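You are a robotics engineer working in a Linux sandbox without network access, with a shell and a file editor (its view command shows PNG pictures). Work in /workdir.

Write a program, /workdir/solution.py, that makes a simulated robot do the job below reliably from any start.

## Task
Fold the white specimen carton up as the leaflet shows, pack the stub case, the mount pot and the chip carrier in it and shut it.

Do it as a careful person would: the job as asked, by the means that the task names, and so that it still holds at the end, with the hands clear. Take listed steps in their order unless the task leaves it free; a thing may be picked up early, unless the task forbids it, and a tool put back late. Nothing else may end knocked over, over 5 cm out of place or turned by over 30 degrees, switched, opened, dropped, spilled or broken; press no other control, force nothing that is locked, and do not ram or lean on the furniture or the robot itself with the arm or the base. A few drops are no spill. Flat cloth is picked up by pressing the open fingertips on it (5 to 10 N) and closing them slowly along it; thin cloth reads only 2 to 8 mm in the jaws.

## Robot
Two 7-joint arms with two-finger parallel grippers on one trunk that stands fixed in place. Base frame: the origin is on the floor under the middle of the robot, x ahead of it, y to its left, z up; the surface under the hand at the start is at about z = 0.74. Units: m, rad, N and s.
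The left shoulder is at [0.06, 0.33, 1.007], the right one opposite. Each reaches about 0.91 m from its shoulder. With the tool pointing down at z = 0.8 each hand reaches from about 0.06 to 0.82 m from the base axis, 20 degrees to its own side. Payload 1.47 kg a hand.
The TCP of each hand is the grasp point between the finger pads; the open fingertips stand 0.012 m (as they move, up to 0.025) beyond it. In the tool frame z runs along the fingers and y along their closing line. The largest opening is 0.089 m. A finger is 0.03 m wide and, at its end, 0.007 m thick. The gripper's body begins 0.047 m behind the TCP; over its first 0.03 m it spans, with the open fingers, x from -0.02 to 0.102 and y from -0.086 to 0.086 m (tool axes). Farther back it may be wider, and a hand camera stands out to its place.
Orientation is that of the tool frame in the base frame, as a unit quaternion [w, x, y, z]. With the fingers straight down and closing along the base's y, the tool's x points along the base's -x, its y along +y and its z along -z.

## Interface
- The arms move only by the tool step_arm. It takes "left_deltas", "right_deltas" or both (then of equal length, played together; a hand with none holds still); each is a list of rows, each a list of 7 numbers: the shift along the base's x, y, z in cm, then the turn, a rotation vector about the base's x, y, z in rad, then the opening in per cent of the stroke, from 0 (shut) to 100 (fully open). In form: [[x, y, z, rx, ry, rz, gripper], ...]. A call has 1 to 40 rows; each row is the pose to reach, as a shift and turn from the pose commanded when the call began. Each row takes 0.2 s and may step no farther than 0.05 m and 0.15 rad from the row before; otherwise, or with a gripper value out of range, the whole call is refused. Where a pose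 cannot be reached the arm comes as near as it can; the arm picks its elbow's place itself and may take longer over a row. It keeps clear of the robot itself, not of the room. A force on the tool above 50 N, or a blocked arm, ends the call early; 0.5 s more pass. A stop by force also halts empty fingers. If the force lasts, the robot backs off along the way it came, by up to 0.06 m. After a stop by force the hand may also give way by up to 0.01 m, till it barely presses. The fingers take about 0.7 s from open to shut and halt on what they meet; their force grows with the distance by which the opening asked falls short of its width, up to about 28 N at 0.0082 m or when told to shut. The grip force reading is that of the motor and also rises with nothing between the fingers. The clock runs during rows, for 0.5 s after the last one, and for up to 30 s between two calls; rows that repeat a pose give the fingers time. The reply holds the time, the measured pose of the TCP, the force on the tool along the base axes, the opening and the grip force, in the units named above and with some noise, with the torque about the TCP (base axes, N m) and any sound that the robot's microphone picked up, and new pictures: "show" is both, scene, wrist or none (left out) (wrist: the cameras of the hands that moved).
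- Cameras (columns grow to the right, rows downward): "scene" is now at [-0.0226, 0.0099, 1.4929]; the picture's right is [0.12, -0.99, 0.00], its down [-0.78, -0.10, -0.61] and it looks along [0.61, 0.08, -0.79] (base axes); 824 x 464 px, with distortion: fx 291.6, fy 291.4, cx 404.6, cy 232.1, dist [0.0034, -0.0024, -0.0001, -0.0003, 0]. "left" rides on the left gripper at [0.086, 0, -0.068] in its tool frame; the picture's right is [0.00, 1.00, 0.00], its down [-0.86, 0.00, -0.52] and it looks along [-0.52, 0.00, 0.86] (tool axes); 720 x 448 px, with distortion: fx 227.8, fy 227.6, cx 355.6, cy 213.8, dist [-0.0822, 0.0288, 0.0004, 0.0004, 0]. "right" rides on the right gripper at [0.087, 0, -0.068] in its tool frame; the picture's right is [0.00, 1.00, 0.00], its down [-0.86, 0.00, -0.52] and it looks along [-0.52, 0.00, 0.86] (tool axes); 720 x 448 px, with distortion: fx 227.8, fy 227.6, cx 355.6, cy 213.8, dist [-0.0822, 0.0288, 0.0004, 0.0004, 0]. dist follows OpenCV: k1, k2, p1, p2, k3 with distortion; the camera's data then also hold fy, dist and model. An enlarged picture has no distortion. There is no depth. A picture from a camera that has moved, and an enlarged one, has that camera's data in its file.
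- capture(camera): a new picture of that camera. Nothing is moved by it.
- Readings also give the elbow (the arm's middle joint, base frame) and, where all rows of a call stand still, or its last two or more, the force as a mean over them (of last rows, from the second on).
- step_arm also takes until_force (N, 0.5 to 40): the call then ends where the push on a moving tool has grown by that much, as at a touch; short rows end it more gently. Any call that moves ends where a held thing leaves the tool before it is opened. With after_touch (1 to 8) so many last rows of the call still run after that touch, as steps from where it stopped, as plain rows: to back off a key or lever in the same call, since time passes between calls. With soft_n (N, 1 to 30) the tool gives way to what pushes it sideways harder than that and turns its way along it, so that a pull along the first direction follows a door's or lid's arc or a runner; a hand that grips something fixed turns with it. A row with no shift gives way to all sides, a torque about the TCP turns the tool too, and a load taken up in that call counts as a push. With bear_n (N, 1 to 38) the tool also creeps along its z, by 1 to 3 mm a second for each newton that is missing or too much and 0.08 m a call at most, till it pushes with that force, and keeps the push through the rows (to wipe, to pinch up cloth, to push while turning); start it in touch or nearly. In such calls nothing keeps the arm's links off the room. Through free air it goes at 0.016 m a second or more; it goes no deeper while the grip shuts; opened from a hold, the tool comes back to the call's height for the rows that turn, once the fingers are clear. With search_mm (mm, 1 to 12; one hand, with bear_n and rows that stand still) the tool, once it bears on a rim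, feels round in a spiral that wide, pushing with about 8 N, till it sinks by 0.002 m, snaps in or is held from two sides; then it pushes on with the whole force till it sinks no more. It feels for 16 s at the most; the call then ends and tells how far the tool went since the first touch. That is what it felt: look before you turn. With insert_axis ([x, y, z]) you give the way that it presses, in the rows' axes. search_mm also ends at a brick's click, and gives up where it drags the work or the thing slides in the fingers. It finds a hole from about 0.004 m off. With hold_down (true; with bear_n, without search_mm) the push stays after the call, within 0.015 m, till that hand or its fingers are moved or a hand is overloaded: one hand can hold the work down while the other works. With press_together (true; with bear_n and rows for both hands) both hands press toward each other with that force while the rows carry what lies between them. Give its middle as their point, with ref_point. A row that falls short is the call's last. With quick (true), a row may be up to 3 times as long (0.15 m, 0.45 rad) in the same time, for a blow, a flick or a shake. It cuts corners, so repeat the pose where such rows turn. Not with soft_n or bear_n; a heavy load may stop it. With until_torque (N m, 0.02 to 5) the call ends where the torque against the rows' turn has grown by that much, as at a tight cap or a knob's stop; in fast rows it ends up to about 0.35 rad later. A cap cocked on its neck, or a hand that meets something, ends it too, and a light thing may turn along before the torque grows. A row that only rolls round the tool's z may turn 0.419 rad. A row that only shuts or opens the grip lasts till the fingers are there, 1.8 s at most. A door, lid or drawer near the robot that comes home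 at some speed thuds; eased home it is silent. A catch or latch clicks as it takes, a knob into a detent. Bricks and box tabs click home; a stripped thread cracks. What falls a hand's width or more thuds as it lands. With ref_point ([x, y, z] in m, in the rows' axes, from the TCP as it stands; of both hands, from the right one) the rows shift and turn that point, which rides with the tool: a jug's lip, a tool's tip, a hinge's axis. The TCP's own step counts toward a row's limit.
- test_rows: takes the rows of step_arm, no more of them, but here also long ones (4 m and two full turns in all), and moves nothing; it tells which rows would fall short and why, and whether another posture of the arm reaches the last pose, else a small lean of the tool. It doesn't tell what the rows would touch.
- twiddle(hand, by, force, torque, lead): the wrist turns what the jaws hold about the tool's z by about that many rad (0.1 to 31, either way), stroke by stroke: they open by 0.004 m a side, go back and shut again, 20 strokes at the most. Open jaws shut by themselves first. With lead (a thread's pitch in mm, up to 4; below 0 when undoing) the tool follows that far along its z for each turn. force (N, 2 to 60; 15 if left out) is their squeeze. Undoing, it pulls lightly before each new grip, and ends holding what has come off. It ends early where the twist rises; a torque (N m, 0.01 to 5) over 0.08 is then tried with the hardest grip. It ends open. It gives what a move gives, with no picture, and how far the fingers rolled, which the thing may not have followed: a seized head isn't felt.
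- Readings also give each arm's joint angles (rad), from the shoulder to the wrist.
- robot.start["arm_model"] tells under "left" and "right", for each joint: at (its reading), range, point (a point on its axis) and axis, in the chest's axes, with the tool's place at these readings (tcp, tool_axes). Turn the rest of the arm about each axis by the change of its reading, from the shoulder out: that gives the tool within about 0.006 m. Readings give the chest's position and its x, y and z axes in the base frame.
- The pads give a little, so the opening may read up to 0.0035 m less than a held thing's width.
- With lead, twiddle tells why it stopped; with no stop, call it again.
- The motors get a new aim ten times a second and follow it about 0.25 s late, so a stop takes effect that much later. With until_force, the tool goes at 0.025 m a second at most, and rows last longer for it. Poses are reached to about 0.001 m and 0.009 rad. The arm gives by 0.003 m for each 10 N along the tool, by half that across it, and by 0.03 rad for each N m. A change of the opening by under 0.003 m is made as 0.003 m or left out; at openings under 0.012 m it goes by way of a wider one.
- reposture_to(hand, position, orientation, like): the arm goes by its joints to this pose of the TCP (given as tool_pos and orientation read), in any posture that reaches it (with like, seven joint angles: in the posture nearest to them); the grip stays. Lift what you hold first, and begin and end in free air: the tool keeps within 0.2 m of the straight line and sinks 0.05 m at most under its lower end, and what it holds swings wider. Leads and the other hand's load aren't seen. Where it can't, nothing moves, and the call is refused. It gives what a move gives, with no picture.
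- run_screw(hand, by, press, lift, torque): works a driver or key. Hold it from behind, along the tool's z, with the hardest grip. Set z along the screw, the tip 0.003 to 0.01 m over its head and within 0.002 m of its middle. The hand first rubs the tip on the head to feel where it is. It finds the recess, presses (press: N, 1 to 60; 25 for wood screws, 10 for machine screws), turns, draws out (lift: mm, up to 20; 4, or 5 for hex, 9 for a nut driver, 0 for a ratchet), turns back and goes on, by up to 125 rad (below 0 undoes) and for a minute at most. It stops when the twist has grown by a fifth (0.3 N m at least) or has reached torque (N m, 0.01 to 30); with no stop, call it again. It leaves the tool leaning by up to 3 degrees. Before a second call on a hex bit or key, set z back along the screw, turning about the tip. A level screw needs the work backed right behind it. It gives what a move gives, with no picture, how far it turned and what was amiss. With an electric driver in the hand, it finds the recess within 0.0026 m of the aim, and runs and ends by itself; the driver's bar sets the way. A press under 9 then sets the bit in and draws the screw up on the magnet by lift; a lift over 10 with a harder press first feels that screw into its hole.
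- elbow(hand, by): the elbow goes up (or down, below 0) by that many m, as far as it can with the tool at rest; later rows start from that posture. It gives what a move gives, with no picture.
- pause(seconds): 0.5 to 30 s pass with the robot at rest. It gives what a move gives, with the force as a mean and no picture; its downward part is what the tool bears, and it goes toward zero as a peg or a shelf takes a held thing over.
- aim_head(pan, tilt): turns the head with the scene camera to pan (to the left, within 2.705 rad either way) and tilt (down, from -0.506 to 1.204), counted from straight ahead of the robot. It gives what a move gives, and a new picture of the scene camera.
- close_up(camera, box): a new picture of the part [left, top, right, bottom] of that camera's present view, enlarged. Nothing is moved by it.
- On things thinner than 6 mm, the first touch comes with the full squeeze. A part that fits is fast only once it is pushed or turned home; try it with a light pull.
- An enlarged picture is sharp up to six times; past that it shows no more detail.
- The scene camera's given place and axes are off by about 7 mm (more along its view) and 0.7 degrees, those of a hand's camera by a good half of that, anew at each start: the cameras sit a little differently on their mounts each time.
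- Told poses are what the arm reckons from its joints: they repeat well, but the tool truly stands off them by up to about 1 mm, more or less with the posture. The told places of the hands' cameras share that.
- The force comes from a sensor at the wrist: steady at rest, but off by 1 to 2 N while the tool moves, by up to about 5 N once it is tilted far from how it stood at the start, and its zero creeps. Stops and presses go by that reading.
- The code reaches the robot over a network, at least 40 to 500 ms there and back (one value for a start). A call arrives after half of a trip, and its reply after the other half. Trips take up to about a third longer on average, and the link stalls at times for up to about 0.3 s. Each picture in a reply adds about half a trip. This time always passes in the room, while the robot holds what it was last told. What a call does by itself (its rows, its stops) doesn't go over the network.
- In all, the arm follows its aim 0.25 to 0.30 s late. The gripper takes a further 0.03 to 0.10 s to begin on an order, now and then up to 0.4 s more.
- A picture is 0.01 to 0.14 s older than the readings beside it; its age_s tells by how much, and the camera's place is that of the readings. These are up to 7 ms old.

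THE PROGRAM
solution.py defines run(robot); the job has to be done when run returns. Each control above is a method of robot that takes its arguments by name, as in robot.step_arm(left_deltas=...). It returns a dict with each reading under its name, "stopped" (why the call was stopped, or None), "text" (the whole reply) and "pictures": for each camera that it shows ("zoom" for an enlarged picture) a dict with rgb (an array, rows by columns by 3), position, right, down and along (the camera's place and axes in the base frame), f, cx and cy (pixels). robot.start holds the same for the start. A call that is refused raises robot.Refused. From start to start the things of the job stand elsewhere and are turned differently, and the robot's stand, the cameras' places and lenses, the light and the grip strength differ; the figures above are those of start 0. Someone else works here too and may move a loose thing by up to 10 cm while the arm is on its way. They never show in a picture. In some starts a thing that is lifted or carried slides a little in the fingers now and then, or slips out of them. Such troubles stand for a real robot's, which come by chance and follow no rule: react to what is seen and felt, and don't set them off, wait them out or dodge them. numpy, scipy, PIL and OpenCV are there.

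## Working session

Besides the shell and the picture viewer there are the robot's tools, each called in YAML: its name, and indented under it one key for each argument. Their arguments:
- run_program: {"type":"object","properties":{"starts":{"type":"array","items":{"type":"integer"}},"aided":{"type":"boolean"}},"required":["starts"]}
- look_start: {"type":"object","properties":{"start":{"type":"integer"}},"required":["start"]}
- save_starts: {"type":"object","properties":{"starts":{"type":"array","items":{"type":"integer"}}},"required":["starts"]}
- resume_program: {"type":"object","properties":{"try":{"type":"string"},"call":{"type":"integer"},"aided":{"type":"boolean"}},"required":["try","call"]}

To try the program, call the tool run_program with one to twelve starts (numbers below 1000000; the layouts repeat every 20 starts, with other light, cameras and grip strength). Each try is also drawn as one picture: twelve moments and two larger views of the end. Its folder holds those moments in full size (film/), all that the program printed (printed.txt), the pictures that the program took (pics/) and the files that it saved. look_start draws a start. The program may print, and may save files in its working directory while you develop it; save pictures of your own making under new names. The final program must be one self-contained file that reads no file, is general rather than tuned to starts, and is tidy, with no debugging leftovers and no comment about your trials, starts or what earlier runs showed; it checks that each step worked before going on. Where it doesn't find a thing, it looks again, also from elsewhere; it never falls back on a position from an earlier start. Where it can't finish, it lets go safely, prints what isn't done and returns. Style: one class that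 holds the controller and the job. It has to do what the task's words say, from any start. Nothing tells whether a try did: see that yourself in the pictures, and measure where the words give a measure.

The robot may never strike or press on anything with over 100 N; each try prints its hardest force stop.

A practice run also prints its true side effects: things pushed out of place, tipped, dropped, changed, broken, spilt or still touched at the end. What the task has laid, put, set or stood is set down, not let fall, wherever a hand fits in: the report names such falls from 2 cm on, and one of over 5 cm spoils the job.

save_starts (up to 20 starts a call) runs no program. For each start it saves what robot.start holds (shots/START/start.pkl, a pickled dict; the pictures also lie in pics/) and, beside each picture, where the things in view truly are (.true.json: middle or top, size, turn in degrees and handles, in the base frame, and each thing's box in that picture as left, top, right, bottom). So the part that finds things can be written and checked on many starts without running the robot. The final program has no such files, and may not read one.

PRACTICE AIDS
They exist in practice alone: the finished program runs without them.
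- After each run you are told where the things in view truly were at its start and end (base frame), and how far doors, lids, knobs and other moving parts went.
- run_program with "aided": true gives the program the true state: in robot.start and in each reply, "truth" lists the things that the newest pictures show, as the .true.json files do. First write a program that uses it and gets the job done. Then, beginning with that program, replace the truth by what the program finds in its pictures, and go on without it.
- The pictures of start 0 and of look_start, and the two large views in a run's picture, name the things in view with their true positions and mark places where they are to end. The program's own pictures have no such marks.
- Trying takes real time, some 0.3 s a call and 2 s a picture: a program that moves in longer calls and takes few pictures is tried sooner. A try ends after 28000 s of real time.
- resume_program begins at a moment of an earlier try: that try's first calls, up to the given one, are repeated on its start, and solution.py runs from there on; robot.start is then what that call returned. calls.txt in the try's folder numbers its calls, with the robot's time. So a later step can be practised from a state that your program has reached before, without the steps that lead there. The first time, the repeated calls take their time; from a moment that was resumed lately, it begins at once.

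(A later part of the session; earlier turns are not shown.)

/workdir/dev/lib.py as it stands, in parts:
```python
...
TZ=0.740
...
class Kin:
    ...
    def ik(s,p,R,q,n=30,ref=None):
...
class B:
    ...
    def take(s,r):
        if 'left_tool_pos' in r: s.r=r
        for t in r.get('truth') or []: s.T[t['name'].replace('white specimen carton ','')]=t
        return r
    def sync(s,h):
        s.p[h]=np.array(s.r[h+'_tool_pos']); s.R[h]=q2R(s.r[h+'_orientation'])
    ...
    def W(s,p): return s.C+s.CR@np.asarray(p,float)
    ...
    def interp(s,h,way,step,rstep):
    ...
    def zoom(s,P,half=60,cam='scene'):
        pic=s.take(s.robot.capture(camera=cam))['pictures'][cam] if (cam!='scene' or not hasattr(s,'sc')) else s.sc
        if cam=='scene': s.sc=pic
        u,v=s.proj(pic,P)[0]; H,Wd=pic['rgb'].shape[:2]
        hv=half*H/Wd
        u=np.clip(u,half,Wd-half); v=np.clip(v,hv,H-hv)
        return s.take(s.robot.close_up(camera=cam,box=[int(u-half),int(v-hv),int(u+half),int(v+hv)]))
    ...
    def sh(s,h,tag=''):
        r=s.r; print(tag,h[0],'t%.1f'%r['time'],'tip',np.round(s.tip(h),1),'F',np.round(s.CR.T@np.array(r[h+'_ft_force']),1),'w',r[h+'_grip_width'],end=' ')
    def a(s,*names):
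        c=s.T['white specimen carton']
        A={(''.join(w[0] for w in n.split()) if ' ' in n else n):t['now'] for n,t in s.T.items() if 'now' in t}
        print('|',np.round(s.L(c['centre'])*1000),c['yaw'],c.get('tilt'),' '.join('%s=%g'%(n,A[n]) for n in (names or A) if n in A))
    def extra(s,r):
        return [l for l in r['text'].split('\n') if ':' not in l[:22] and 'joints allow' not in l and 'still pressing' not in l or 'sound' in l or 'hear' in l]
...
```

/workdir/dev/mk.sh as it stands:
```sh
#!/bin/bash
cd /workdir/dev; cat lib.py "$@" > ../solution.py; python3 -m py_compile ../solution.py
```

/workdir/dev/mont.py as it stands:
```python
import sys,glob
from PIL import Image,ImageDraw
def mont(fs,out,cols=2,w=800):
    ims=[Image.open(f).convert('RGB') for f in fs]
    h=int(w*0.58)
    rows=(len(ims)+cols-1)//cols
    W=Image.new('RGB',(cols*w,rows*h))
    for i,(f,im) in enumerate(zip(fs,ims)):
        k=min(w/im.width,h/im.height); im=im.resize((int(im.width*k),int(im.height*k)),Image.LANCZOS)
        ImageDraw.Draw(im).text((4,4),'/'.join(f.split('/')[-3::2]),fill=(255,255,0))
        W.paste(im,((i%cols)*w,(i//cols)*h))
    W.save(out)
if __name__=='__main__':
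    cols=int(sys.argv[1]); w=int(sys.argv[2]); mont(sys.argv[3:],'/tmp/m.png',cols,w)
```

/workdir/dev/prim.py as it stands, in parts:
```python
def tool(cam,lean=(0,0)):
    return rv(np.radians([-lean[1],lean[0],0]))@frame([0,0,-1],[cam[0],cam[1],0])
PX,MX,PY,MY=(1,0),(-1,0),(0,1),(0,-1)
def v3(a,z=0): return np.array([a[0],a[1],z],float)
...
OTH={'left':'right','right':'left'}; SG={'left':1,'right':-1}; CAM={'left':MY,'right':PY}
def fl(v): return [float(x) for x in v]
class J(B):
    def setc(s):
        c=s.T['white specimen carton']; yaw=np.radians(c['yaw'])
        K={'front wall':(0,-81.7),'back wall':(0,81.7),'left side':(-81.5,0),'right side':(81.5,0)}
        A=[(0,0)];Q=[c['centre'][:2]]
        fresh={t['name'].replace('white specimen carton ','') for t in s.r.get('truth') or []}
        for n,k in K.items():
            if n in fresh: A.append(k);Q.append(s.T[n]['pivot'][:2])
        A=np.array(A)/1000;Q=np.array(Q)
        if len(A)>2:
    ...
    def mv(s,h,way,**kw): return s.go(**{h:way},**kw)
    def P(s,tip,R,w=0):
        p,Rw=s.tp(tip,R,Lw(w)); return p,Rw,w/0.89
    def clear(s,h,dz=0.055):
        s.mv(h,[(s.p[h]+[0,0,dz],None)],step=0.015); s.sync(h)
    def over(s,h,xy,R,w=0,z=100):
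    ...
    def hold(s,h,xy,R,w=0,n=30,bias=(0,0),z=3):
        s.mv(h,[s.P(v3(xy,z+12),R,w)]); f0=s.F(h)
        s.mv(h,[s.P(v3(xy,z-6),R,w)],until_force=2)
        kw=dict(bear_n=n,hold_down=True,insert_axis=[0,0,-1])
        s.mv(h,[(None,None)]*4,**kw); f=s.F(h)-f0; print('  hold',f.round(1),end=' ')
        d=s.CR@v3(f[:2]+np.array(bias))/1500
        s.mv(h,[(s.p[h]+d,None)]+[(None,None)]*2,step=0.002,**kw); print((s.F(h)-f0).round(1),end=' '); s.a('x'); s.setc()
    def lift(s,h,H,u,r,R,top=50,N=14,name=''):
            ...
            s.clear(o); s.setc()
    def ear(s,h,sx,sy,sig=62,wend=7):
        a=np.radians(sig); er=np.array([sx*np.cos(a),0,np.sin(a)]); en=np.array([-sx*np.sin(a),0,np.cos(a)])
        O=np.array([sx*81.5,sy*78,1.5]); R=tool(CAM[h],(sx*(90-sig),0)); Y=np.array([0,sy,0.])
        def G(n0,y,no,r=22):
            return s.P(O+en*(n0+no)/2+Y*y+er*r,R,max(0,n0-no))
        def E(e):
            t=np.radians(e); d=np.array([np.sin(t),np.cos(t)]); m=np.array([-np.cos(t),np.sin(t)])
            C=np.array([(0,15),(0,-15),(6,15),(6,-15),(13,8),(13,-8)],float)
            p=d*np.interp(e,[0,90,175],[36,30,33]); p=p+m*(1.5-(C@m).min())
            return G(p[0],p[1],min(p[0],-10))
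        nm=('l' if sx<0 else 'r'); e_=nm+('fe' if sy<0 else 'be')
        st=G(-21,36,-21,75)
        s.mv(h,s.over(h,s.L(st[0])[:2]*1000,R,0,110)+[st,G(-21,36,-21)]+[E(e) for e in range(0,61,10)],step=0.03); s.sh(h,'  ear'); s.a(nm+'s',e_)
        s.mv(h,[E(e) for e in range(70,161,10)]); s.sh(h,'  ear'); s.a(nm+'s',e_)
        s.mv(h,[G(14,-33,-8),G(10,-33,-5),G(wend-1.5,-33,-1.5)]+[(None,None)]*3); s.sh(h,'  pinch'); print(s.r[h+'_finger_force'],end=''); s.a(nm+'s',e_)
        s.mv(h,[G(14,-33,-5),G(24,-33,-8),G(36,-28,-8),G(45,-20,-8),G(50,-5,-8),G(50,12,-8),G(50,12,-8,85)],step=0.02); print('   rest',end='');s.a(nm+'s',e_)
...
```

```bash
cd /workdir; python3 - <<'E'
import pickle,numpy as np
np.set_printoptions(precision=3,suppress=True,linewidth=200)
d=pickle.load(open('shots/0/start.pkl','rb'))
for h in('left','right'):
    m=d['arm_model'][h]
    print(h)
    for i in range(7): print(np.round(m['at'][i],2),np.array(m['range'][i]),np.array(m['point'][i]),np.array(m['axis'][i]))
    print(m['tcp'])
import json
for n in range(20):
    d=pickle.load(open(f'shots/{n}/start.pkl','rb'))
    T={}
    for c in('scene','left','right'):
        j=json.load(open(f'shots/{n}/pics/000_{c}.true.json'))
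        for t in (j if isinstance(j,list) else j.get('things',j)): T[t['name']]=t
    c=T['white specimen carton']; a=np.radians(c['yaw']); R=np.array([[np.cos(a),np.sin(a)],[-np.sin(a),np.cos(a)]])
    s=''
    for k in('stub case','mount pot','chip carrier'):
        if k in T: s+=' %s %s'%(k[:4],np.round(R@(np.array(T[k]['centre'][:2])-c['centre'][:2])*1000).astype(int))
    print(n,c['centre'],c['yaw'],s,'L',np.array(d['left_joint angles']).round(1)[:3],'R',np.array(d['right_joint angles']).round(1)[:3])
E
```

```text
left
0.93 [-3.054  3.054] [0.06 0.33 0.  ] [ 0.  0. -1.]
-0.41 [-2.025  2.059] [0.06 0.33 0.  ] [0.803 0.596 0.   ]
-0.48 [-3.054  3.054] [-0.01   0.424  0.269] [ 0.238 -0.32  -0.917]
2.06 [-0.052  3.159] [0.035 0.404 0.287] [ 0.461  0.868 -0.184]
-0.19 [-3.054  3.054] [0.347 0.246 0.321] [-0.866  0.486  0.122]
1.45 [-1.658  3.107] [0.347 0.246 0.321] [0.489 0.872 0.   ]
-2.63 [-3.054  3.054] [0.413 0.208 0.224] [ 0. -0.  1.]
[0.4131, 0.2085, 0.0743]
right
1.86 [-3.054  3.054] [ 0.06 -0.33  0.  ] [0. 0. 1.]
-0.67 [-2.025  2.059] [ 0.06 -0.33  0.  ] [-0.958 -0.286  0.   ]
-1.25 [-3.054  3.054] [ 0.112 -0.504  0.23 ] [ 0.178 -0.596  0.783]
2.07 [-0.052  3.159] [ 0.156 -0.478  0.24 ] [-0.516  0.621  0.59 ]
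-0.65 [-3.054  3.054] [ 0.422 -0.249  0.232] [ 0.652  0.731 -0.199]
1.37 [-1.658  3.107] [ 0.422 -0.249  0.232] [-0.746  0.665 -0.001]
-2.3 [-3.054  3.054] [ 0.473 -0.192  0.135] [ 0.002  0.001 -1.   ]
[0.4735, -0.1921, -0.0144]
0 [0.503, -0.01, 0.741] 0.0  stub [264 155] moun [234 -17] chip [ 224 -138] L [ 0.9 -0.4 -0.5] R [ 1.9 -0.7 -1.2]
1 [0.428, 0.057, 0.741] -11.0  stub [220 137] moun [227 -35] chip [ 256 -141] L [ 1.4 -0.4 -1. ] R [ 1.4 -0.4 -0.9]
2 [0.467, 0.082, 0.741] 20.0  stub [209 115] moun [191 -47] chip [  83 -255] L [ 1.3 -0.5 -0.9] R [ 0.6 -0.1 -0.1]
3 [0.518, -0.119, 0.741] 33.0  stub [218 137] moun [213   5] chip [ 194 -108] L [ 0.7 -0.2 -0.2] R [ 1.4 -0.6 -0.8]
4 [0.44, -0.132, 0.741] 3.0  stub [153 329] moun [156  39] chip [177 -69] L [ 1.1 -0.4 -0.4] R [ 1.4 -0.6 -0.8]
5 [0.477, 0.003, 0.741] 23.0  stub [198  96] moun [245 194] chip [193   1] L [ 0.6 -0.4 -0.3] R [ 0.8 -0.1 -0.3]
6 [0.506, -0.143, 0.741] 16.0  stub [258 213] moun [207  50] chip [210 -49] L [ 0.7 -0.2 -0.2] R [ 1.2 -0.6 -0.8]
7 [0.402, 0.092, 0.741] 27.0  stub [193 -31] moun [ 205 -154] chip [  59 -263] L [ 1.  -0.5 -0.7] R [ 0.5 -0.1  0. ]
8 [0.347, -0.154, 0.741] -17.0  stub [116 307] moun [145 209] chip [185  51] L [ 0.7 -0.2 -0.2] R [ 1.6 -0.6 -1.1]
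9 [0.355, -0.035, 0.741] -12.0  stub [170  96] moun [126 327] chip [171 213] L [ 0.7 -0.4 -0.3] R [ 1.5 -0.4 -0.9]
10 [0.463, 0.0, 0.741] 25.0  stub [ 141 -163] moun [280 -51] chip [ 221 -193] L [ 0.7 -0.3 -0.3] R [-1.   0.7  1.5]
11 [0.368, 0.107, 0.741] 13.0  stub [224  -2] moun [ 206 -144] chip [ 116 -262] L [ 1.4 -0.7 -0.8] R [ 0.5 -0.1  0. ]
12 [0.556, -0.089, 0.741] 9.0  stub [228 151] moun [178  -9] chip [212  85] L [ 0.7 -0.3 -0.3] R [ 1.4 -0.6 -0.8]
13 [0.603, -0.215, 0.741] 25.0  stub [215 118] moun [174 356] chip [187 243] L [ 0.7 -0.2 -0.2] R [ 1.5 -0.7 -0.9]
14 [0.551, 0.079, 0.741] 15.0  stub [206 -39] moun [195  59] chip [  57 -292] L [ 0.7 -0.3 -0.3] R [ 0.4 -0.   0.1]
15 [0.375, 0.007, 0.741] 15.0  stub [219 196] moun [250  77] chip [ 194 -143] L [ 1.1 -0.5 -0.6] R [ 0.6 -0.1 -0.1]
16 [0.379, -0.017, 0.741] -3.0  stub [180  61] moun [172 250] chip [174 -96] L [ 0.7 -0.3 -0.3] R [ 1.5 -0.4 -0.9]
17 [0.55, -0.048, 0.741] 7.0  stub [205 144] moun [193  56] chip [205 -73] L [ 0.7 -0.2 -0.2] R [ 1.5 -0.3 -0.9]
18 [0.382, -0.023, 0.741] 9.0  stub [253 108] moun [ 100 -225] chip [ 210 -158] L [ 0.7 -0.1 -0.2] R [ 1.4 -0.5 -0.9]
19 [0.368, 0.039, 0.741] 3.0  stub [175 198] moun [196 114] chip [208  40] L [-0.9 -0.6  0.8] R [ 0.5 -0.1 -0. ]
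```

```bash
cd /workdir/dev
python3 - <<'E'
s=open('prim.py').read()
i=s.index("    def ear(s,h,sx,sy")
s=s[:i]+'''    def natural(s,h,p,R):
        k=s.kin[h]; az=np.arctan2(p[1]-k.pt[0][1],p[0]-k.pt[0][0])*k.ax[0][2]; best=None
        for q7 in(-2,0,2):
            q=np.array([az,.4,0,1.6,0,1.2,q7])
            for i in range(4):
                ref=q.copy(); ref[2]=0; ref[2]-=2*q[2]; q,e=k.ik(p,R,q,12,ref)
            q,e=k.ik(p,R,q,12)
            sc=e*1000+0.1*abs(q[6])+abs(q[2])*.1
            if best is None or sc<best[0]: best=(sc,q,e)
        return best[1],best[2]
    def travel(s,h,xy,R,w=0,z=110):
        p,Rw,g=s.P(v3(xy,z),R,w)
        u=s.p[h].copy(); u[2]=max(u[2],TZ+0.135)
        if u[2]>s.p[h][2]+0.002: s.mv(h,[(u,None)])
        q,e=s.natural(h,p,Rw); t0=s.r['time']
        if e>0.002: print('  ik',h,e,q.round(2))
        Q=Rot.from_matrix(Rw).as_quat()
        r=s.take(s.robot.reposture_to(hand=h,position=fl(p),orientation=fl(Q[[3,0,1,2]]),like=fl(q))); s.sync(h)
        if np.abs(s.q(h)-q).max()>0.1 or r['stopped']: print('  posture',h,q.round(2),s.q(h).round(2),r['stopped'])
        if np.linalg.norm(s.p[h]-p)>0.002: print('  travel off',(s.p[h]-p).round(4))
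        else: s.p[h],s.R[h]=p,Rw
        if abs(g-s.g[h])>1: s.mv(h,[(None,None,g)])
    def park(s,*hs):
        for h in hs or('left','right'): s.travel(h,(-20,SG[h]*260),tool(CAM[h]),s.g[h]*.89,160)
    def ear(s,h,sx,sy,wend=7,z=22):
        R=tool(CAM[h])
        G=lambda a,y,b,z=z:s.P([sx*(a+b)/2,sy*y,z],R,b-a)
        nm=('l' if sx<0 else 'r'); e_=nm+('fe' if sy<0 else 'be')
        s.travel(h,(sx*127,sy*114),R)
        s.mv(h,[G(127,114,127),G(105,114,119),G(85,114,116),G(68,110,116)],step=0.012); s.sh(h,'  ear'); s.a(nm+'s',e_)
        s.mv(h,[G(58,100,116),G(54,85,116),G(54,65,116),G(58,50,116)],step=0.012); s.sh(h,'  ear'); s.a(nm+'s',e_)
        s.mv(h,[G(63,47,113),G(68,45,110),G(72,45,104),G(76,45,98),G(77,45,91),G(85-wend,45,85)]+[(None,None)]*3); s.sh(h,'  pinch'); print(s.r[h+'_finger_force'],end=''); s.a(nm+'s',e_)
        s.mv(h,[G(72,45,90),G(66,45,96),G(60,47,102),G(54,52,108),G(50,62,114),G(50,80,114),G(50,96,114),G(50,96,114,85)],step=0.012); print('   rest',end='');s.a(nm+'s',e_)
    def ears(s):
        for h,sy,Yh in(('right',-1,200),('left',1,-160)):
            o=OTH[h]
            s.park(h); s.travel(o,(0,Yh),tool(CAM[o]),89)
            s.hold(o,(0,Yh),tool(CAM[o]),89,n=20)
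            for sx in(1,-1): s.ear(h,sx,sy)
            s.clear(o); s.park(o); s.setc()
'''
open('prim.py','w').write(s)
E
cat > e11.py <<'E'
def run(robot):
    b=J(robot); b.setc()
    b.ears(); b.park('left'); b.a()
    b.zoom(b.W([0,0,0.02]),60)
E
./mk.sh prim.py e11.py
```

```text
(no output)
```

resume_program:
  try: "019_start0"
  call: 30
  aided: true

```text
start 0: the program ran to its end; ended at 214 s after 50 calls; force stops 0; side effects: none; picture: runs/021_start0/film.png
truly, at the start (base frame, m): white specimen carton middle [0.503, -0.01, 0.741], turned 0.0 degrees; stub case middle [0.767, 0.145, 0.75], turned -102.0 degrees; white specimen carton inside top [0.503, -0.008, 0.743], turned 0.0 degrees; mount pot middle [0.737, -0.027, 0.75], turned -111.0 degrees; chip carrier middle [0.727, -0.148, 0.749], turned 54.0 degrees; white specimen carton inner wall middle [0.503, -0.17, 0.741], turned to 0.0 degrees (shut 90.0, open 0.0); white specimen carton wall top middle [0.503, -0.143, 0.741], turned to 0.0 degrees (shut 90.0, open 0.0); white specimen carton front wall middle [0.503, -0.116, 0.741], turned to -0.0 degrees (shut 90.0, open 0.0); white specimen carton left front ear middle [0.398, -0.117, 0.741], turned to -0.0 degrees (shut 90.0, open 0.0); white specimen carton right front ear middle [0.609, -0.117, 0.741], turned to -0.0 degrees (shut 90.0, open 0.0); white specimen carton left side middle [0.397, -0.01, 0.741], turned to -0.0 degrees (shut 90.0, open 0.0); white specimen carton right side middle [0.609, -0.01, 0.741], turned to -0.0 degrees (shut 90.0, open 0.0); white specimen carton left lid wing middle [0.407, 0.199, 0.741], turned to 0.0 degrees (shut 90.0, open 0.0); white specimen carton lid middle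 [0.503, 0.196, 0.741], turned to 0.0 degrees (shut 90.0, open 0.0); white specimen carton left back ear middle [0.398, 0.095, 0.741], turned to 0.0 degrees (shut 90.0, open 0.0); white specimen carton lid flap middle [0.503, 0.292, 0.741], turned to -0.0 degrees (shut 90.0, open 0.0)
truly, at the end (base frame, m): white specimen carton middle [0.494, -0.01, 0.742], turned -2.0 degrees; stub case middle [0.767, 0.145, 0.75], turned -102.0 degrees; white specimen carton inside top [0.494, -0.008, 0.743], turned -2.0 degrees; mount pot middle [0.737, -0.027, 0.75], turned -111.0 degrees; chip carrier middle [0.727, -0.148, 0.749], turned 54.0 degrees; white specimen carton lid flap middle [0.502, 0.293, 0.742], turned to 0.0 degrees (shut 90.0, open 0.0); white specimen carton lid middle [0.5, 0.197, 0.742], turned to -0.0 degrees (shut 90.0, open 0.0); white specimen carton inner wall middle [0.49, -0.17, 0.742], turned to 0.4 degrees (shut 90.0, open 0.0); white specimen carton left lid wing middle [0.405, 0.202, 0.742], turned to 0.1 degrees (shut 90.0, open 0.0); white specimen carton wall top middle [0.491, -0.143, 0.742], turned to 0.2 degrees (shut 90.0, open 0.0); white specimen carton right lid wing middle [0.595, 0.197, 0.742], turned to 0.1 degrees (shut 90.0, open 0.0); white specimen carton front wall middle [0.492, -0.115, 0.742], turned to -0.7 degrees (shut 90.0, open 0.0); white specimen carton left front ear middle [0.431, -0.084, 0.774], turned to 93.7 degrees (shut 90.0, open 0.0); white specimen carton back wall middle [0.497, 0.096, 0.742], turned to 0.2 degrees (shut 90.0, open 0.0); white specimen carton left back ear middle [0.433, 0.069, 0.773], turned to 93.9 degrees (shut 90.0, open 0.0); white specimen carton right front ear middle [0.549,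 -0.087, 0.771], turned to 95.0 degrees (shut 90.0, open 0.0)
truly, parts that move: white specimen carton inner wall turns from 90 (shut) to 0 (open) degrees: 0 at the start, 0 to 1.1 on the way, 0.4 at the end; white specimen carton wall top turns from 90 (shut) to 0 (open) degrees: 0 at the start, -0.1 to 2.2 on the way, 0.2 at the end; white specimen carton front wall turns from 90 (shut) to 0 (open) degrees: -0 at the start, -3.9 to 0.1 on the way, -0.7 at the end; white specimen carton left front ear turns from 90 (shut) to 0 (open) degrees: -0 at the start, -0.8 to 172 on the way, 93.7 at the end; white specimen carton right front ear turns from 90 (shut) to 0 (open) degrees: -0 at the start, -0.8 to 172 on the way, 95 at the end; white specimen carton left side turns from 90 (shut) to 0 (open) degrees: -0 at the start, -0 to 91.2 on the way, 71.2 at the end; white specimen carton right side turns from 90 (shut) to 0 (open) degrees: -0 at the start, -0 to 98.8 on the way, 80.2 at the end; white specimen carton left lid wing turns from 90 (shut) to 0 (open) degrees: 0 at the start, 0 to 0.1 on the way, 0.1 at the end
  hold [-7.2  2.8 20.7] [-0.4 -0.5 18.5] | [ 0. -0.  2.] -2.0 0 
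  ear r t121.3 tip [  94.2 -113.2   21. ] F [ 3.1 -3.7  3.1] w 0.048 | [ 0. -0.  3.] -2.0 1 rs=98.8 rfe=32.8
  ear r t124.2 tip [ 86.5 -49.9  17.4] F [-0.1 -0.2  0.3] w 0.0577 | [-1.  7.  2.] -2.0 0 rs=79.2 rfe=145.8
  pinch r t127.5 tip [ 81.2 -45.6  22. ] F [ 1.1 -0.4  0. ] w 0.009 4.0| [2. 6. 2.] -1.0 0 rs=89.6 rfe=172
   rest| [2. 6. 2.] -1.0 0 rs=80.4 rfe=95
  ear r t140.5 tip [ -91.7 -109.6   18.2] F [-1.5 -0.7  0.2] w 0.0472 | [2. 6. 2.] -1.0 0 ls=91.2 lfe=41.1
  ear r t143.6 tip [-86.6 -50.1  17.2] F [ 0.7 -0.3  0.4] w 0.0581 | [2. 5. 2.] -1.0 0 ls=72.3 lfe=145.3
  pinch r t146.3 tip [-80.5 -45.   22.5] F [ 2.6 -0.1  0.9] w 0.0101 6.4| [-0.  5.  2.] -2.0 0 ls=86.5 lfe=172
   rest| [-0.  5.  2.] -2.0 0 ls=72.1 lfe=93.7
  stopped: stopped in row 3 (left hand): the held thing left the tool; the commanded p
  hold [-6.5 -3.4 20.7] [-0.9  0.6 19.2] | [ 0. -0.  2.] -1.0 0 
  ear l t175.4 tip [ 92.2 109.9  18.9] F [1.4 0.8 0.5] w 0.048 | [ 0. -0.  2.] -1.0 0 rs=91.9 rbe=52.6
  ear l t178.5 tip [87.2 50.3 17.4] F [-0.4  0.3  0.2] w 0.0581 | [ 0. -0.  2.] -1.0 0 rs=77.8 rbe=149.2
  pinch l t181.2 tip [79.9 45.  21. ] F [-3.1  0.5 -0.1] w 0.0101 15.2| [ 1. -0.  2.] -2.0 0 rs=88.6 rbe=172
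   rest| [ 1. -0.  2.] -2.0 0 rs=80.2 rbe=94.4
  posture left [ 0.63 -0.15 -0.02  2.5  -0.    0.8  -0.97] [ 0.54 -0.16  0.08  2.5   0.01  0.8  -0.98] None
  ear l t194.7 tip [-92.3 110.7  17.8] F [-0.8  1.7  0.5] w 0.0476 | [ 1. -0.  2.] -2.0 0 ls=91.1 lbe=50
  ear l t197.1 tip [-86.9  49.5  16.4] F [0.3 1.  0.2] w 0.0573 | [ 1. -0.  2.] -2.0 0 ls=71.8 lbe=149.7
  pinch l t199.8 tip [-80.1  44.6  22.2] F [ 2.8 -0.5 -0.3] w 0.0105 7.7| [0. 1. 2.] -1.0 0 ls=87.3 lbe=172
   rest| [0. 1. 2.] -1.0 0 ls=71.2 lbe=94
  off right 0.0128 []
  posture left [ 0.2  -0.07 -0.02  2.27 -0.    0.95 -1.42] [ 0.37 -0.07 -0.18  2.27 -0.02  0.94 -1.4 ] None
| [-0. -0.  2.] -2.0 0 iw=0.4 lid=-0 lf=0 wt=0.2 fw=-0.7 rfe=95 rlw=0.1 lfe=93.7 llw=0.1 bw=0.2 rbe=94.3 lbe=93.9 rs=80.2 ls=71.2
```

```bash
cd /workdir; ls runs/021_start0/pics; python3 dev/mont.py 1 824 runs/021_start0/pics/*zoom.png; cat runs/021_start0/calls.txt | tail -52 | awk '{printf "%s:%s:%s ",$1,$2,substr($4,1,3)}'
```

```text
104_scene.json
104_scene.png
105_zoom.json
105_zoom.png
29:99.4:ste 30:102.5:ste 31:105.7:rep 32:107.5:rep 33:109.2:ste 34:110.8:ste 35:112.5:ste 36:114.2:ste 37:116.2:ste 38:118.0:rep 39:121.3:ste 40:124.2:ste 41:127.5:ste 42:131.8:ste 43:132.9:ste 44:135.7:rep 45:137.2:ste 46:140.5:ste 47:143.6:ste 48:146.3:ste 49:150.6:ste 50:152.0:ste 51:153.5:ste 52:154.8:rep 53:155.9:rep 54:157.0:ste 55:159.2:rep 56:161.3:ste 57:162.8:ste 58:164.6:ste 59:166.4:ste 60:168.3:ste 61:170.4:rep 62:172.1:ste 63:175.4:ste 64:178.5:ste 65:181.2:ste 66:186.4:ste 67:187.6:ste 68:189.6:rep 69:191.3:ste 70:194.7:ste 71:197.1:ste 72:199.8:ste 73:203.9:ste 74:205.6:ste 75:207.0:ste 76:209.2:rep 77:210.4:ste 78:212.8:rep 79:213.2:cap 80:213.7:clo 
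```

View /tmp/m.png

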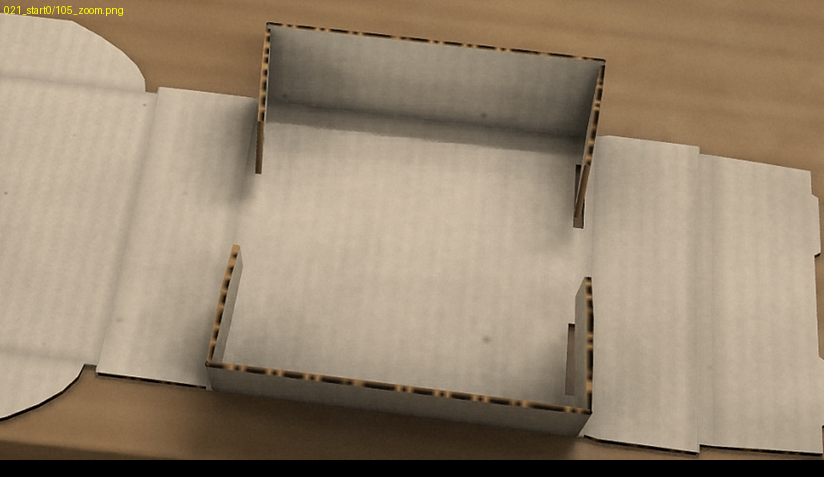

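```bash
cd /workdir/dev
cat > e12.py <<'E'
def run(robot):
    b=J(robot); b.setc()
    Rl=tool(PX,(0,25)); R=tool(PX); h='right'
    b.travel('left',(0,45),Rl); b.hold('left',(0,45),Rl,n=30,bias=(0,-2))
    b.travel(h,(0,-192),R)
    b.lift(h,(0,-81.7),(0,-1),99.3,R,top=24,N=8,name='fw'); b.a('fw','wt','iw')
    G=lambda a,z,c=None:b.P([0,(a+(a if c is None else c))/2,z],R,0 if c is None else a-c)
    def A(t):
        t=np.radians(t); return G(-81.7-99.3*np.cos(t)-13-1.5*np.sin(t),max(2.5,1.5+99.3*np.sin(t)-19))
    def rep(tag): b.sh(h,tag); print(b.r[h+'_finger_force'],end=''); b.a('fw','wt','iw','ls','rs','lfe','rfe'); [print(x) for x in b.extra(b.r) if 'lick' in x]
    b.mv(h,[G(-200,20),G(-200,2.5)]+[A(t) for t in range(8,46,6)],step=0.01); rep('45')
    b.mv(h,[A(t) for t in range(50,91,5)],step=0.01); rep('90')
    b.mv(h,[G(-84,79,-96),G(-72,74,-100)],step=0.006); rep('B30')
    b.mv(h,[G(-60,73,-100),G(-51.4,70.8,-100)],step=0.006); rep('B60')
    b.mv(h,[G(-47,62,-100),G(-46,53,-100)],step=0.004); rep('B90')
    b.mv(h,[G(-46,42,-100),G(-46,35,-90)],step=0.004); rep('B120')
    b.zoom(b.W([0,-0.06,0.03]),40)
    b.mv(h,[G(-48,24,-86),G(-52,12,-85)],step=0.004); rep('B150')
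    b.mv(h,[G(-57,11,-84),G(-62,10,-84),G(-68,10,-83),G(-73.5,10,-83),(None,None),(None,None)],step=0.004); rep('B180')
    b.mv(h,[G(-68,10,-88),G(-60,10,-96),G(-60,90,-96)],step=0.02); rep('open')
    b.clear('left'); b.park(); b.a(); b.zoom(b.W([0,0,0.02]),60)
E
./mk.sh prim.py e12.py
```

```text
(no output)
```

resume_program:
  try: "021_start0"
  call: 78
  aided: true

```text
start 0: the program ran to its end; ended at 281 s after 31 calls; force stops 0; side effects: none; picture: runs/022_start0/film.png
truly, at the start (base frame, m): white specimen carton middle [0.503, -0.01, 0.741], turned 0.0 degrees; stub case middle [0.767, 0.145, 0.75], turned -102.0 degrees; white specimen carton inside top [0.503, -0.008, 0.743], turned 0.0 degrees; mount pot middle [0.737, -0.027, 0.75], turned -111.0 degrees; chip carrier middle [0.727, -0.148, 0.749], turned 54.0 degrees; white specimen carton inner wall middle [0.503, -0.17, 0.741], turned to 0.0 degrees (shut 90.0, open 0.0); white specimen carton wall top middle [0.503, -0.143, 0.741], turned to 0.0 degrees (shut 90.0, open 0.0); white specimen carton front wall middle [0.503, -0.116, 0.741], turned to -0.0 degrees (shut 90.0, open 0.0); white specimen carton left front ear middle [0.398, -0.117, 0.741], turned to -0.0 degrees (shut 90.0, open 0.0); white specimen carton right front ear middle [0.609, -0.117, 0.741], turned to -0.0 degrees (shut 90.0, open 0.0); white specimen carton left side middle [0.397, -0.01, 0.741], turned to -0.0 degrees (shut 90.0, open 0.0); white specimen carton right side middle [0.609, -0.01, 0.741], turned to -0.0 degrees (shut 90.0, open 0.0); white specimen carton left lid wing middle [0.407, 0.199, 0.741], turned to 0.0 degrees (shut 90.0, open 0.0); white specimen carton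 lid middle [0.503, 0.196, 0.741], turned to 0.0 degrees (shut 90.0, open 0.0); white specimen carton left back ear middle [0.398, 0.095, 0.741], turned to 0.0 degrees (shut 90.0, open 0.0); white specimen carton lid flap middle [0.503, 0.292, 0.741], turned to -0.0 degrees (shut 90.0, open 0.0)
truly, at the end (base frame, m): white specimen carton middle [0.49, -0.008, 0.741], turned -2.0 degrees; stub case middle [0.767, 0.145, 0.75], turned -102.0 degrees; white specimen carton inside top [0.49, -0.006, 0.743], turned -2.0 degrees; mount pot middle [0.737, -0.027, 0.75], turned -111.0 degrees; chip carrier middle [0.727, -0.148, 0.749], turned 54.0 degrees; white specimen carton lid flap middle [0.499, 0.294, 0.742], turned to 0.0 degrees (shut 90.0, open 0.0); white specimen carton lid middle [0.497, 0.199, 0.742], turned to -0.0 degrees (shut 90.0, open 0.0); white specimen carton left lid wing middle [0.401, 0.204, 0.742], turned to 0.1 degrees (shut 90.0, open 0.0); white specimen carton inner wall middle [0.486, -0.168, 0.742], turned to -0.2 degrees (shut 90.0, open 0.0); white specimen carton right lid wing middle [0.592, 0.199, 0.742], turned to 0.1 degrees (shut 90.0, open 0.0); white specimen carton wall top middle [0.487, -0.141, 0.742], turned to -0.2 degrees (shut 90.0, open 0.0); white specimen carton back wall middle [0.494, 0.098, 0.742], turned to 0.0 degrees (shut 90.0, open 0.0); white specimen carton front wall middle [0.487, -0.113, 0.742], turned to 0.4 degrees (shut 90.0, open 0.0); white specimen carton left back ear middle [0.429, 0.071, 0.773], turned to 93.9 degrees (shut 90.0, open 0.0); white specimen carton left front ear middle [0.427, -0.082, 0.774], turned to 93.6 degrees (shut 90.0, open 0.0); white specimen carton right back ear middle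 [0.552, 0.067, 0.77], turned to 94.3 degrees (shut 90.0, open 0.0)
truly, parts that move: white specimen carton inner wall turns from 90 (shut) to 0 (open) degrees: 0 at the start, -0.2 to 10 on the way, -0.2 at the end; white specimen carton wall top turns from 90 (shut) to 0 (open) degrees: 0 at the start, -0.2 to 11.1 on the way, -0.2 at the end; white specimen carton front wall turns from 90 (shut) to 0 (open) degrees: -0 at the start, -3.9 to 12.1 on the way, 0.4 at the end; white specimen carton left front ear turns from 90 (shut) to 0 (open) degrees: -0 at the start, -0.8 to 172 on the way, 93.6 at the end; white specimen carton right front ear turns from 90 (shut) to 0 (open) degrees: -0 at the start, -0.8 to 172 on the way, 94.9 at the end; white specimen carton left side turns from 90 (shut) to 0 (open) degrees: -0 at the start, -0 to 91.2 on the way, 71.2 at the end; white specimen carton right side turns from 90 (shut) to 0 (open) degrees: -0 at the start, -0 to 98.8 on the way, 80.2 at the end; white specimen carton left lid wing turns from 90 (shut) to 0 (open) degrees: 0 at the start, 0 to 0.1 on the way, 0.1 at the end
  hold [-10.8   5.7  31.5] [-0.   0.5 30.2] | [ 2. -1.  1.] -2.0 0 
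  lift fw z0 -0.2 [100.1  -0.5] [7.8 7. ] [90.2 36.7] [6.1 0.8] | [-0.  1.  1.] -2.0 0 fw=12.1
| [-0.  1.  1.] -2.0 0 fw=0.5 wt=-0.2 iw=-0.2
45 r t251.3 tip [   0.2 -167.    51.5] F [ 0.2 -0.2 -0.3] w 0.0 20.7| [-0.  1.  1.] -2.0 0 fw=0.5 wt=-0.2 iw=-0.2 ls=71.2 rs=80.2 lfe=93.7 rfe=94.9
90 r t254.2 tip [  0.2 -95.7  81.9] F [0.2 0.2 0. ] w 0.0 20.0| [-0.  1.  1.] -2.0 0 fw=0.5 wt=-0.2 iw=-0.2 ls=71.2 rs=80.2 lfe=93.7 rfe=94.9
B30 r t255.9 tip [  0.4 -85.7  72.9] F [ 0.1 -0.1  0. ] w 0.0281 0.1| [-0.  1.  1.] -2.0 0 fw=0.5 wt=-0.2 iw=-0.2 ls=71.2 rs=80.2 lfe=93.7 rfe=94.9
B60 r t257.4 tip [  0.3 -75.5  67.3] F [ 0.3 -0.1  0. ] w 0.048 0.1| [-0.  1.  1.] -2.0 0 fw=0.5 wt=-0.2 iw=-0.2 ls=71.2 rs=80.2 lfe=93.7 rfe=94.9
B90 r t259.6 tip [ -0.  -73.2  47.7] F [ 0.1  0.  -0.1] w 0.0538 0.1| [-0.  1.  1.] -2.0 0 fw=0.5 wt=-0.2 iw=-0.2 ls=71.2 rs=80.2 lfe=93.7 rfe=94.9
B120 r t261.4 tip [  0.1 -68.3  31.9] F [-0.1 -0.2 -0.2] w 0.0445 0.1| [-0.  1.  1.] -2.0 0 fw=0.5 wt=-0.2 iw=-0.2 ls=71.2 rs=80.2 lfe=93.7 rfe=94.9
B150 r t264.8 tip [ -0.1 -69.   10.2] F [ 0.1 -0.1 -0.2] w 0.0331 0.0| [-0.  1.  1.] -2.0 0 fw=0.5 wt=-0.2 iw=-0.2 ls=71.2 rs=80.2 lfe=93.7 rfe=94.9
B180 r t266.9 tip [  0.3 -78.4   9.5] F [ 0.2 -0.1 -0.4] w 0.0097 0.0| [-0.  1.  1.] -2.0 0 fw=0.5 wt=-0.2 iw=-0.2 ls=71.2 rs=80.2 lfe=93.7 rfe=94.9
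open r t269.2 tip [ -0.5 -78.4  88.1] F [ 0.1 -0.4 -0.4] w 0.0355 0.0| [-0.  1.  1.] -2.0 0 fw=0.5 wt=-0.2 iw=-0.2 ls=71.2 rs=80.2 lfe=93.7 rfe=94.9
  off left 0.0211 []
| [-6.  2.  1.] -2.0 0 lf=0 lid=-0 iw=-0.2 llw=0.1 wt=-0.2 rlw=0.1 fw=0.4 lfe=93.6 bw=0 lbe=93.9 rfe=94.9 rbe=94.3 rs=80.2 ls=71.2
```

```bash
cd /workdir/dev; python3 - <<'E'
s=open('prim.py').read()
s=s.replace("s.mv(h,[(s.p[h]+[0,0,dz],None)],step=0.015); s.sync(h)","""p=s.p[h]-s.comp.pop(h,np.zeros(3))+[0,0,0.016]
        s.mv(h,[(p,None),(p+[0,0,0.02],None),(p+[0,0,dz],None)],step=0.008); s.sync(h)""")
s=s.replace("        s.mv(h,[(s.p[h]+d,None)]+","        s.comp[h]=d; s.mv(h,[(s.p[h]+d,None)]+")
s=s.replace("class J(B):","class J(B):\n    comp={}")
s=s.replace("def ear(s,h,sx,sy,wend=7,z=22):","def ear(s,h,sx,sy,wend=8,z=10):")
s=s.replace("s.travel(h,(sx*127,sy*114),R)","s.travel(h,(sx*127,sy*124),R)").replace("[G(127,114,127),G(105,114,119),G(85,114,116),G(68,110,116)]","[G(127,124,127),G(105,124,119),G(85,122,116),G(68,113,116)]")
open('prim.py','w').write(s)
s=open('e12.py').read()
s=s.replace("b.lift(h,(0,-81.7),(0,-1),99.3,R,top=24,N=8,name='fw')","b.lift(h,(0,-130),(0,-1),51,R,top=60,N=14,name='fw')")
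i=s.index("    b.mv(h,[G(-200,20)"); j=s.index("    b.mv(h,[G(-46,42,-100)")
s=s[:i]+'''    b.mv(h,[G(-200,20),G(-200,2.5),G(-190,2.5),G(-184,10),G(-175,20),G(-164,28)],step=0.005); rep('A1')
    b.mv(h,[G(-154,36),G(-141,47),G(-126,58)],step=0.006); rep('A2')
    b.mv(h,[G(-106,67),G(-86,70,-100)],step=0.006); rep('A3')
    b.mv(h,[G(-68,67,-100),G(-56,61,-100)],step=0.006); rep('B60')
    b.mv(h,[G(-48,55,-100),G(-46,50,-100)],step=0.004); rep('B90')
'''+s[j:]
open('e12.py','w').write(s)
E
./mk.sh prim.py e12.py
```

```text
(no output)
```

resume_program:
  try: "021_start0"
  call: 78
  aided: true

```text
start 0: the program ran to its end; ended at 287 s after 32 calls; force stops 0; side effects: none; picture: runs/023_start0/film.png
truly, at the start (base frame, m): white specimen carton middle [0.503, -0.01, 0.741], turned 0.0 degrees; stub case middle [0.767, 0.145, 0.75], turned -102.0 degrees; white specimen carton inside top [0.503, -0.008, 0.743], turned 0.0 degrees; mount pot middle [0.737, -0.027, 0.75], turned -111.0 degrees; chip carrier middle [0.727, -0.148, 0.749], turned 54.0 degrees; white specimen carton inner wall middle [0.503, -0.17, 0.741], turned to 0.0 degrees (shut 90.0, open 0.0); white specimen carton wall top middle [0.503, -0.143, 0.741], turned to 0.0 degrees (shut 90.0, open 0.0); white specimen carton front wall middle [0.503, -0.116, 0.741], turned to -0.0 degrees (shut 90.0, open 0.0); white specimen carton left front ear middle [0.398, -0.117, 0.741], turned to -0.0 degrees (shut 90.0, open 0.0); white specimen carton right front ear middle [0.609, -0.117, 0.741], turned to -0.0 degrees (shut 90.0, open 0.0); white specimen carton left side middle [0.397, -0.01, 0.741], turned to -0.0 degrees (shut 90.0, open 0.0); white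 specimen carton right side middle [0.609, -0.01, 0.741], turned to -0.0 degrees (shut 90.0, open 0.0); white specimen carton left lid wing middle [0.407, 0.199, 0.741], turned to 0.0 degrees (shut 90.0, open 0.0); white specimen carton lid middle [0.503, 0.196, 0.741], turned to 0.0 degrees (shut 90.0, open 0.0); white specimen carton left back ear middle [0.398, 0.095, 0.741], turned to 0.0 degrees (shut 90.0, open 0.0); white specimen carton lid flap middle [0.503, 0.292, 0.741], turned to -0.0 degrees (shut 90.0, open 0.0)
truly, at the end (base frame, m): white specimen carton middle [0.497, -0.008, 0.742], turned -2.0 degrees; stub case middle [0.767, 0.145, 0.75], turned -102.0 degrees; white specimen carton inside top [0.497, -0.006, 0.743], turned -2.0 degrees; mount pot middle [0.737, -0.027, 0.75], turned -111.0 degrees; chip carrier middle [0.727, -0.148, 0.749], turned 54.0 degrees; white specimen carton lid flap middle [0.505, 0.294, 0.742], turned to 0.0 degrees (shut 90.0, open 0.0); white specimen carton lid middle [0.503, 0.198, 0.742], turned to -0.0 degrees (shut 90.0, open 0.0); white specimen carton inner wall middle [0.494, -0.118, 0.808], turned to 1.5 degrees (shut 90.0, open 0.0); white specimen carton left lid wing middle [0.407, 0.204, 0.742], turned to 0.1 degrees (shut 90.0, open 0.0); white specimen carton wall top middle [0.494, -0.121, 0.781], turned to 46.0 degrees (shut 90.0, open 0.0); white specimen carton right lid wing middle [0.598, 0.199, 0.742], turned to 0.1 degrees (shut 90.0, open 0.0); white specimen carton front wall middle [0.494, -0.106, 0.76], turned to 48.8 degrees (shut 90.0, open 0.0); white specimen carton back wall middle [0.5, 0.098, 0.742], turned to 0.0 degrees (shut 90.0, open 0.0); white specimen carton left back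 ear middle [0.436, 0.07, 0.772], turned to 93.9 degrees (shut 90.0, open 0.0); white specimen carton left front ear middle [0.434, -0.083, 0.773], turned to 93.7 degrees (shut 90.0, open 0.0); white specimen carton right back ear middle [0.557, 0.066, 0.769], turned to 94.3 degrees (shut 90.0, open 0.0)
truly, parts that move: white specimen carton inner wall turns from 90 (shut) to 0 (open) degrees: 0 at the start, -0.8 to 14.8 on the way, 1.5 at the end; white specimen carton wall top turns from 90 (shut) to 0 (open) degrees: 0 at the start, 0 to 82.4 on the way, 46 at the end; white specimen carton front wall turns from 90 (shut) to 0 (open) degrees: -0 at the start, -0.7 to 90.1 on the way, 48.8 at the end; white specimen carton left front ear turns from 90 (shut) to 0 (open) degrees: -0 at the start, -0 to 119.7 on the way, 93.7 at the end; white specimen carton right front ear turns from 90 (shut) to 0 (open) degrees: -0 at the start, -0 to 102.4 on the way, 95 at the end; white specimen carton left side turns from 90 (shut) to 0 (open) degrees: -0 at the start, -0 to 86.6 on the way, 73.3 at the end; white specimen carton right side turns from 90 (shut) to 0 (open) degrees: -0 at the start, -0 to 87.2 on the way, 82.1 at the end; white specimen carton left lid wing turns from 90 (shut) to 0 (open) degrees: 0 at the start, 0 to 0.1 on the way, 0.1 at the end
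  hold [-9.2  5.  28.8] [-1.1  1.1 30.6] | [ 3. -1.  1.] -2.0 0 
  lift fw z0 -0.5 [51.  -0.6] [12.1  8.7] [29.2 41.8] [0.  0.1] | [0. 1. 1.] -2.0 0 fw=0.2
| [0. 1. 1.] -2.0 0 fw=0.2 wt=14 iw=-0.8
A1 r t253.8 tip [   1.  -167.4   29.1] F [ 1.1 -5.   2.4] w 0.0 20.5| [0. 1. 1.] -2.0 0 fw=-0 wt=49.3 iw=13.5 ls=71.2 rs=80.2 lfe=93.7 rfe=94.9
A2 r t256.7 tip [   0.6 -127.2   57.9] F [ 0.3 -3.   0. ] w 0.0 20.3| [0. 1. 1.] -2.0 0 fw=28.5 wt=64.3 iw=10.7 ls=71.2 rs=80.2 lfe=93.7 rfe=94.9
A3 r t259.0 tip [  0.3 -93.2  69.8] F [ 0.4 -2.2  0.9] w 0.014 0.1| [0. 1. 1.] -2.0 0 fw=64.2 wt=61.2 iw=8.7 ls=71.2 rs=80.2 lfe=93.7 rfe=94.9
B60 r t260.7 tip [  0.5 -76.5  61. ] F [-1.2 -0.2  5. ] w 0.0441 0.5| [0. 1. 1.] -2.0 0 fw=88.4 wt=60.8 iw=8.6 ls=73.6 rs=81 lfe=111.3 rfe=99.8
B90 r t263.1 tip [  1.1 -70.8  48.7] F [-0.9  0.7  4.5] w 0.0558 1.6| [0. 1. 1.] -2.0 0 fw=85.4 wt=68.9 iw=9.7 ls=76.6 rs=82.7 lfe=112.1 rfe=97.8
B120 r t264.9 tip [  1.8 -65.   37.9] F [-0.7  0.3  8.5] w 0.0472 3.9| [0. 1. 1.] -2.0 0 fw=85.2 wt=77.7 iw=11.3 ls=82.3 rs=85.3 lfe=119.6 rfe=101.2
  off right 0.0098 []
B150 r t268.1 tip [  3.8 -68.6  19.5] F [-1.2 -4.6 15.1] w 0.0386 9.3| [0. 1. 1.] -2.0 0 fw=90.1 wt=73.5 iw=8.1 ls=82.5 rs=85.4 lfe=116.4 rfe=102.4
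  off right 0.0093 []
B180 r t270.7 tip [  3.8 -74.6  17.7] F [ 0.2  0.  11.5] w 0.0335 15.8| [0. 1. 1.] -2.0 0 fw=85.8 wt=82.4 iw=10.4 ls=86.6 rs=87.2 lfe=113.2 rfe=97.2
open r t273.7 tip [  0.2 -78.2  88.2] F [ 0.1 -0.3 -0.3] w 0.0363 0.1| [0. 1. 1.] -2.0 0 fw=55.1 wt=48.2 iw=1.4 ls=73.3 rs=82.1 lfe=93.8 rfe=95
  off left 0.02 []
| [0. 3. 2.] -2.0 0 lf=0 lid=-0 iw=1.5 llw=0.1 wt=46 rlw=0.1 fw=48.8 lfe=93.7 bw=0 lbe=93.9 rfe=95 rbe=94.3 rs=82.1 ls=73.3
```

```bash
cd /workdir; ls runs/023_start0/pics runs/023_start0/film; python3 dev/mont.py 2 700 runs/023_start0/pics/*zoom.png; cat runs/023_start0/calls.txt | tail -33 | awk '{printf "%s:%s:%s ",$1,$2,substr($4,1,3)}'
```

```text
runs/023_start0/film:
00_210s.png
01_223s.png
02_223s.png
03_236s.png
04_249s.png
05_249s.png
06_263s.png
07_263s.png
08_265s.png
09_281s.png
10_281s.png
11_287s.png

runs/023_start0/pics:
131_scene.json
131_scene.png
132_zoom.json
132_zoom.png
142_zoom.json
142_zoom.png
78:212.8:rep 79:216.2:rep 80:218.0:ste 81:219.5:ste 82:221.2:ste 83:222.9:ste 84:225.0:ste 85:228.8:rep 86:230.5:ste 87:232.0:ste 88:233.6:ste 89:235.5:ste 90:237.0:ste 91:245.9:ste 92:247.5:ste 93:249.0:ste 94:253.8:ste 95:256.7:ste 96:259.0:ste 97:260.7:ste 98:263.1:ste 99:264.9:ste 100:265.3:cap 101:265.9:clo 102:268.1:ste 103:270.7:ste 104:273.7:ste 105:276.8:ste 106:278.1:ste 107:281.5:rep 108:282.6:ste 109:285.9:rep 110:286.3:clo 
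```

View /tmp/m.png

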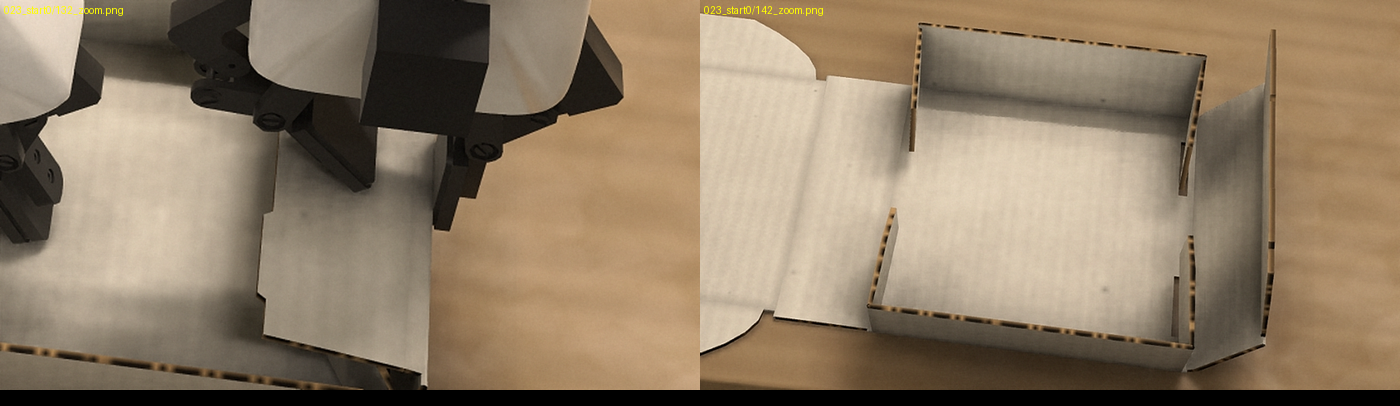

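```bash
cd /workdir/dev
cat > e13.py <<'E'
def run(robot):
    b=J(robot); b.setc(); h='right'
    def G(y,z,w=0,lam=0):
        """inner pad tip at (y,z), opening w, leaning outward by lam"""
        a=np.radians(lam); return b.P([0,y-w/2*np.cos(a),z-w/2*np.sin(a)],tool(PX,(0,-lam)),w)
    def rep(tag): b.sh(h,tag); print(b.r[h+'_finger_force'],end=''); b.a('fw','wt','iw','ls','rs','lfe','rfe'); [print(x) for x in b.extra(b.r)]
    b.mv(h,[G(-86,70),G(-68,67),G(-56,61)],step=0.006); rep('B60')
    b.mv(h,[G(-48,55),G(-46,48)],step=0.004); rep('B90')
    b.mv(h,[G(-45,38)],step=0.004); rep('B110')
    b.mv(h,[G(-45,53)],step=0.004); rep('relax')
    b.mv(h,[G(-45,53,w,-2) for w in range(6,61,6)]); rep('opened')
    b.mv(h,[G(-45,52,60,l) for l in range(0,31,5)]+[G(-45,51,55,32),G(-45,50,50,32)]); rep('tilted')
    b.zoom(b.W([0,-0.06,0.03]),40)
    def S(phi):
        a=np.radians(phi); lam=np.interp(phi,[95,120,150,175],[32,22,8,0]); rho=np.interp(phi,[95,150],[31,36])
        y=-75.5+rho*np.sin(a)-1.5*np.cos(a); z=50+rho*np.cos(a)+1.5*np.sin(a)
        return G(y,z,(y+84)/np.cos(np.radians(lam)),lam)
    b.mv(h,[S(p) for p in range(95,121,5)]); rep('120')
    b.mv(h,[S(p) for p in range(125,151,5)]); rep('150')
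    b.mv(h,[S(p) for p in range(155,181,5)]+[(None,None)]*3); rep('180')
    b.mv(h,[G(-75,14,7)]+[(None,None)]*3); rep('pinch')
    b.mv(h,[G(-68,14,20),G(-60,14,36),G(-60,90,36)],step=0.02); rep('open')
    b.clear('left'); b.park(); b.a(); b.zoom(b.W([0,0,0.02]),60)
E
./mk.sh prim.py e13.py
```

```text
(no output)
```

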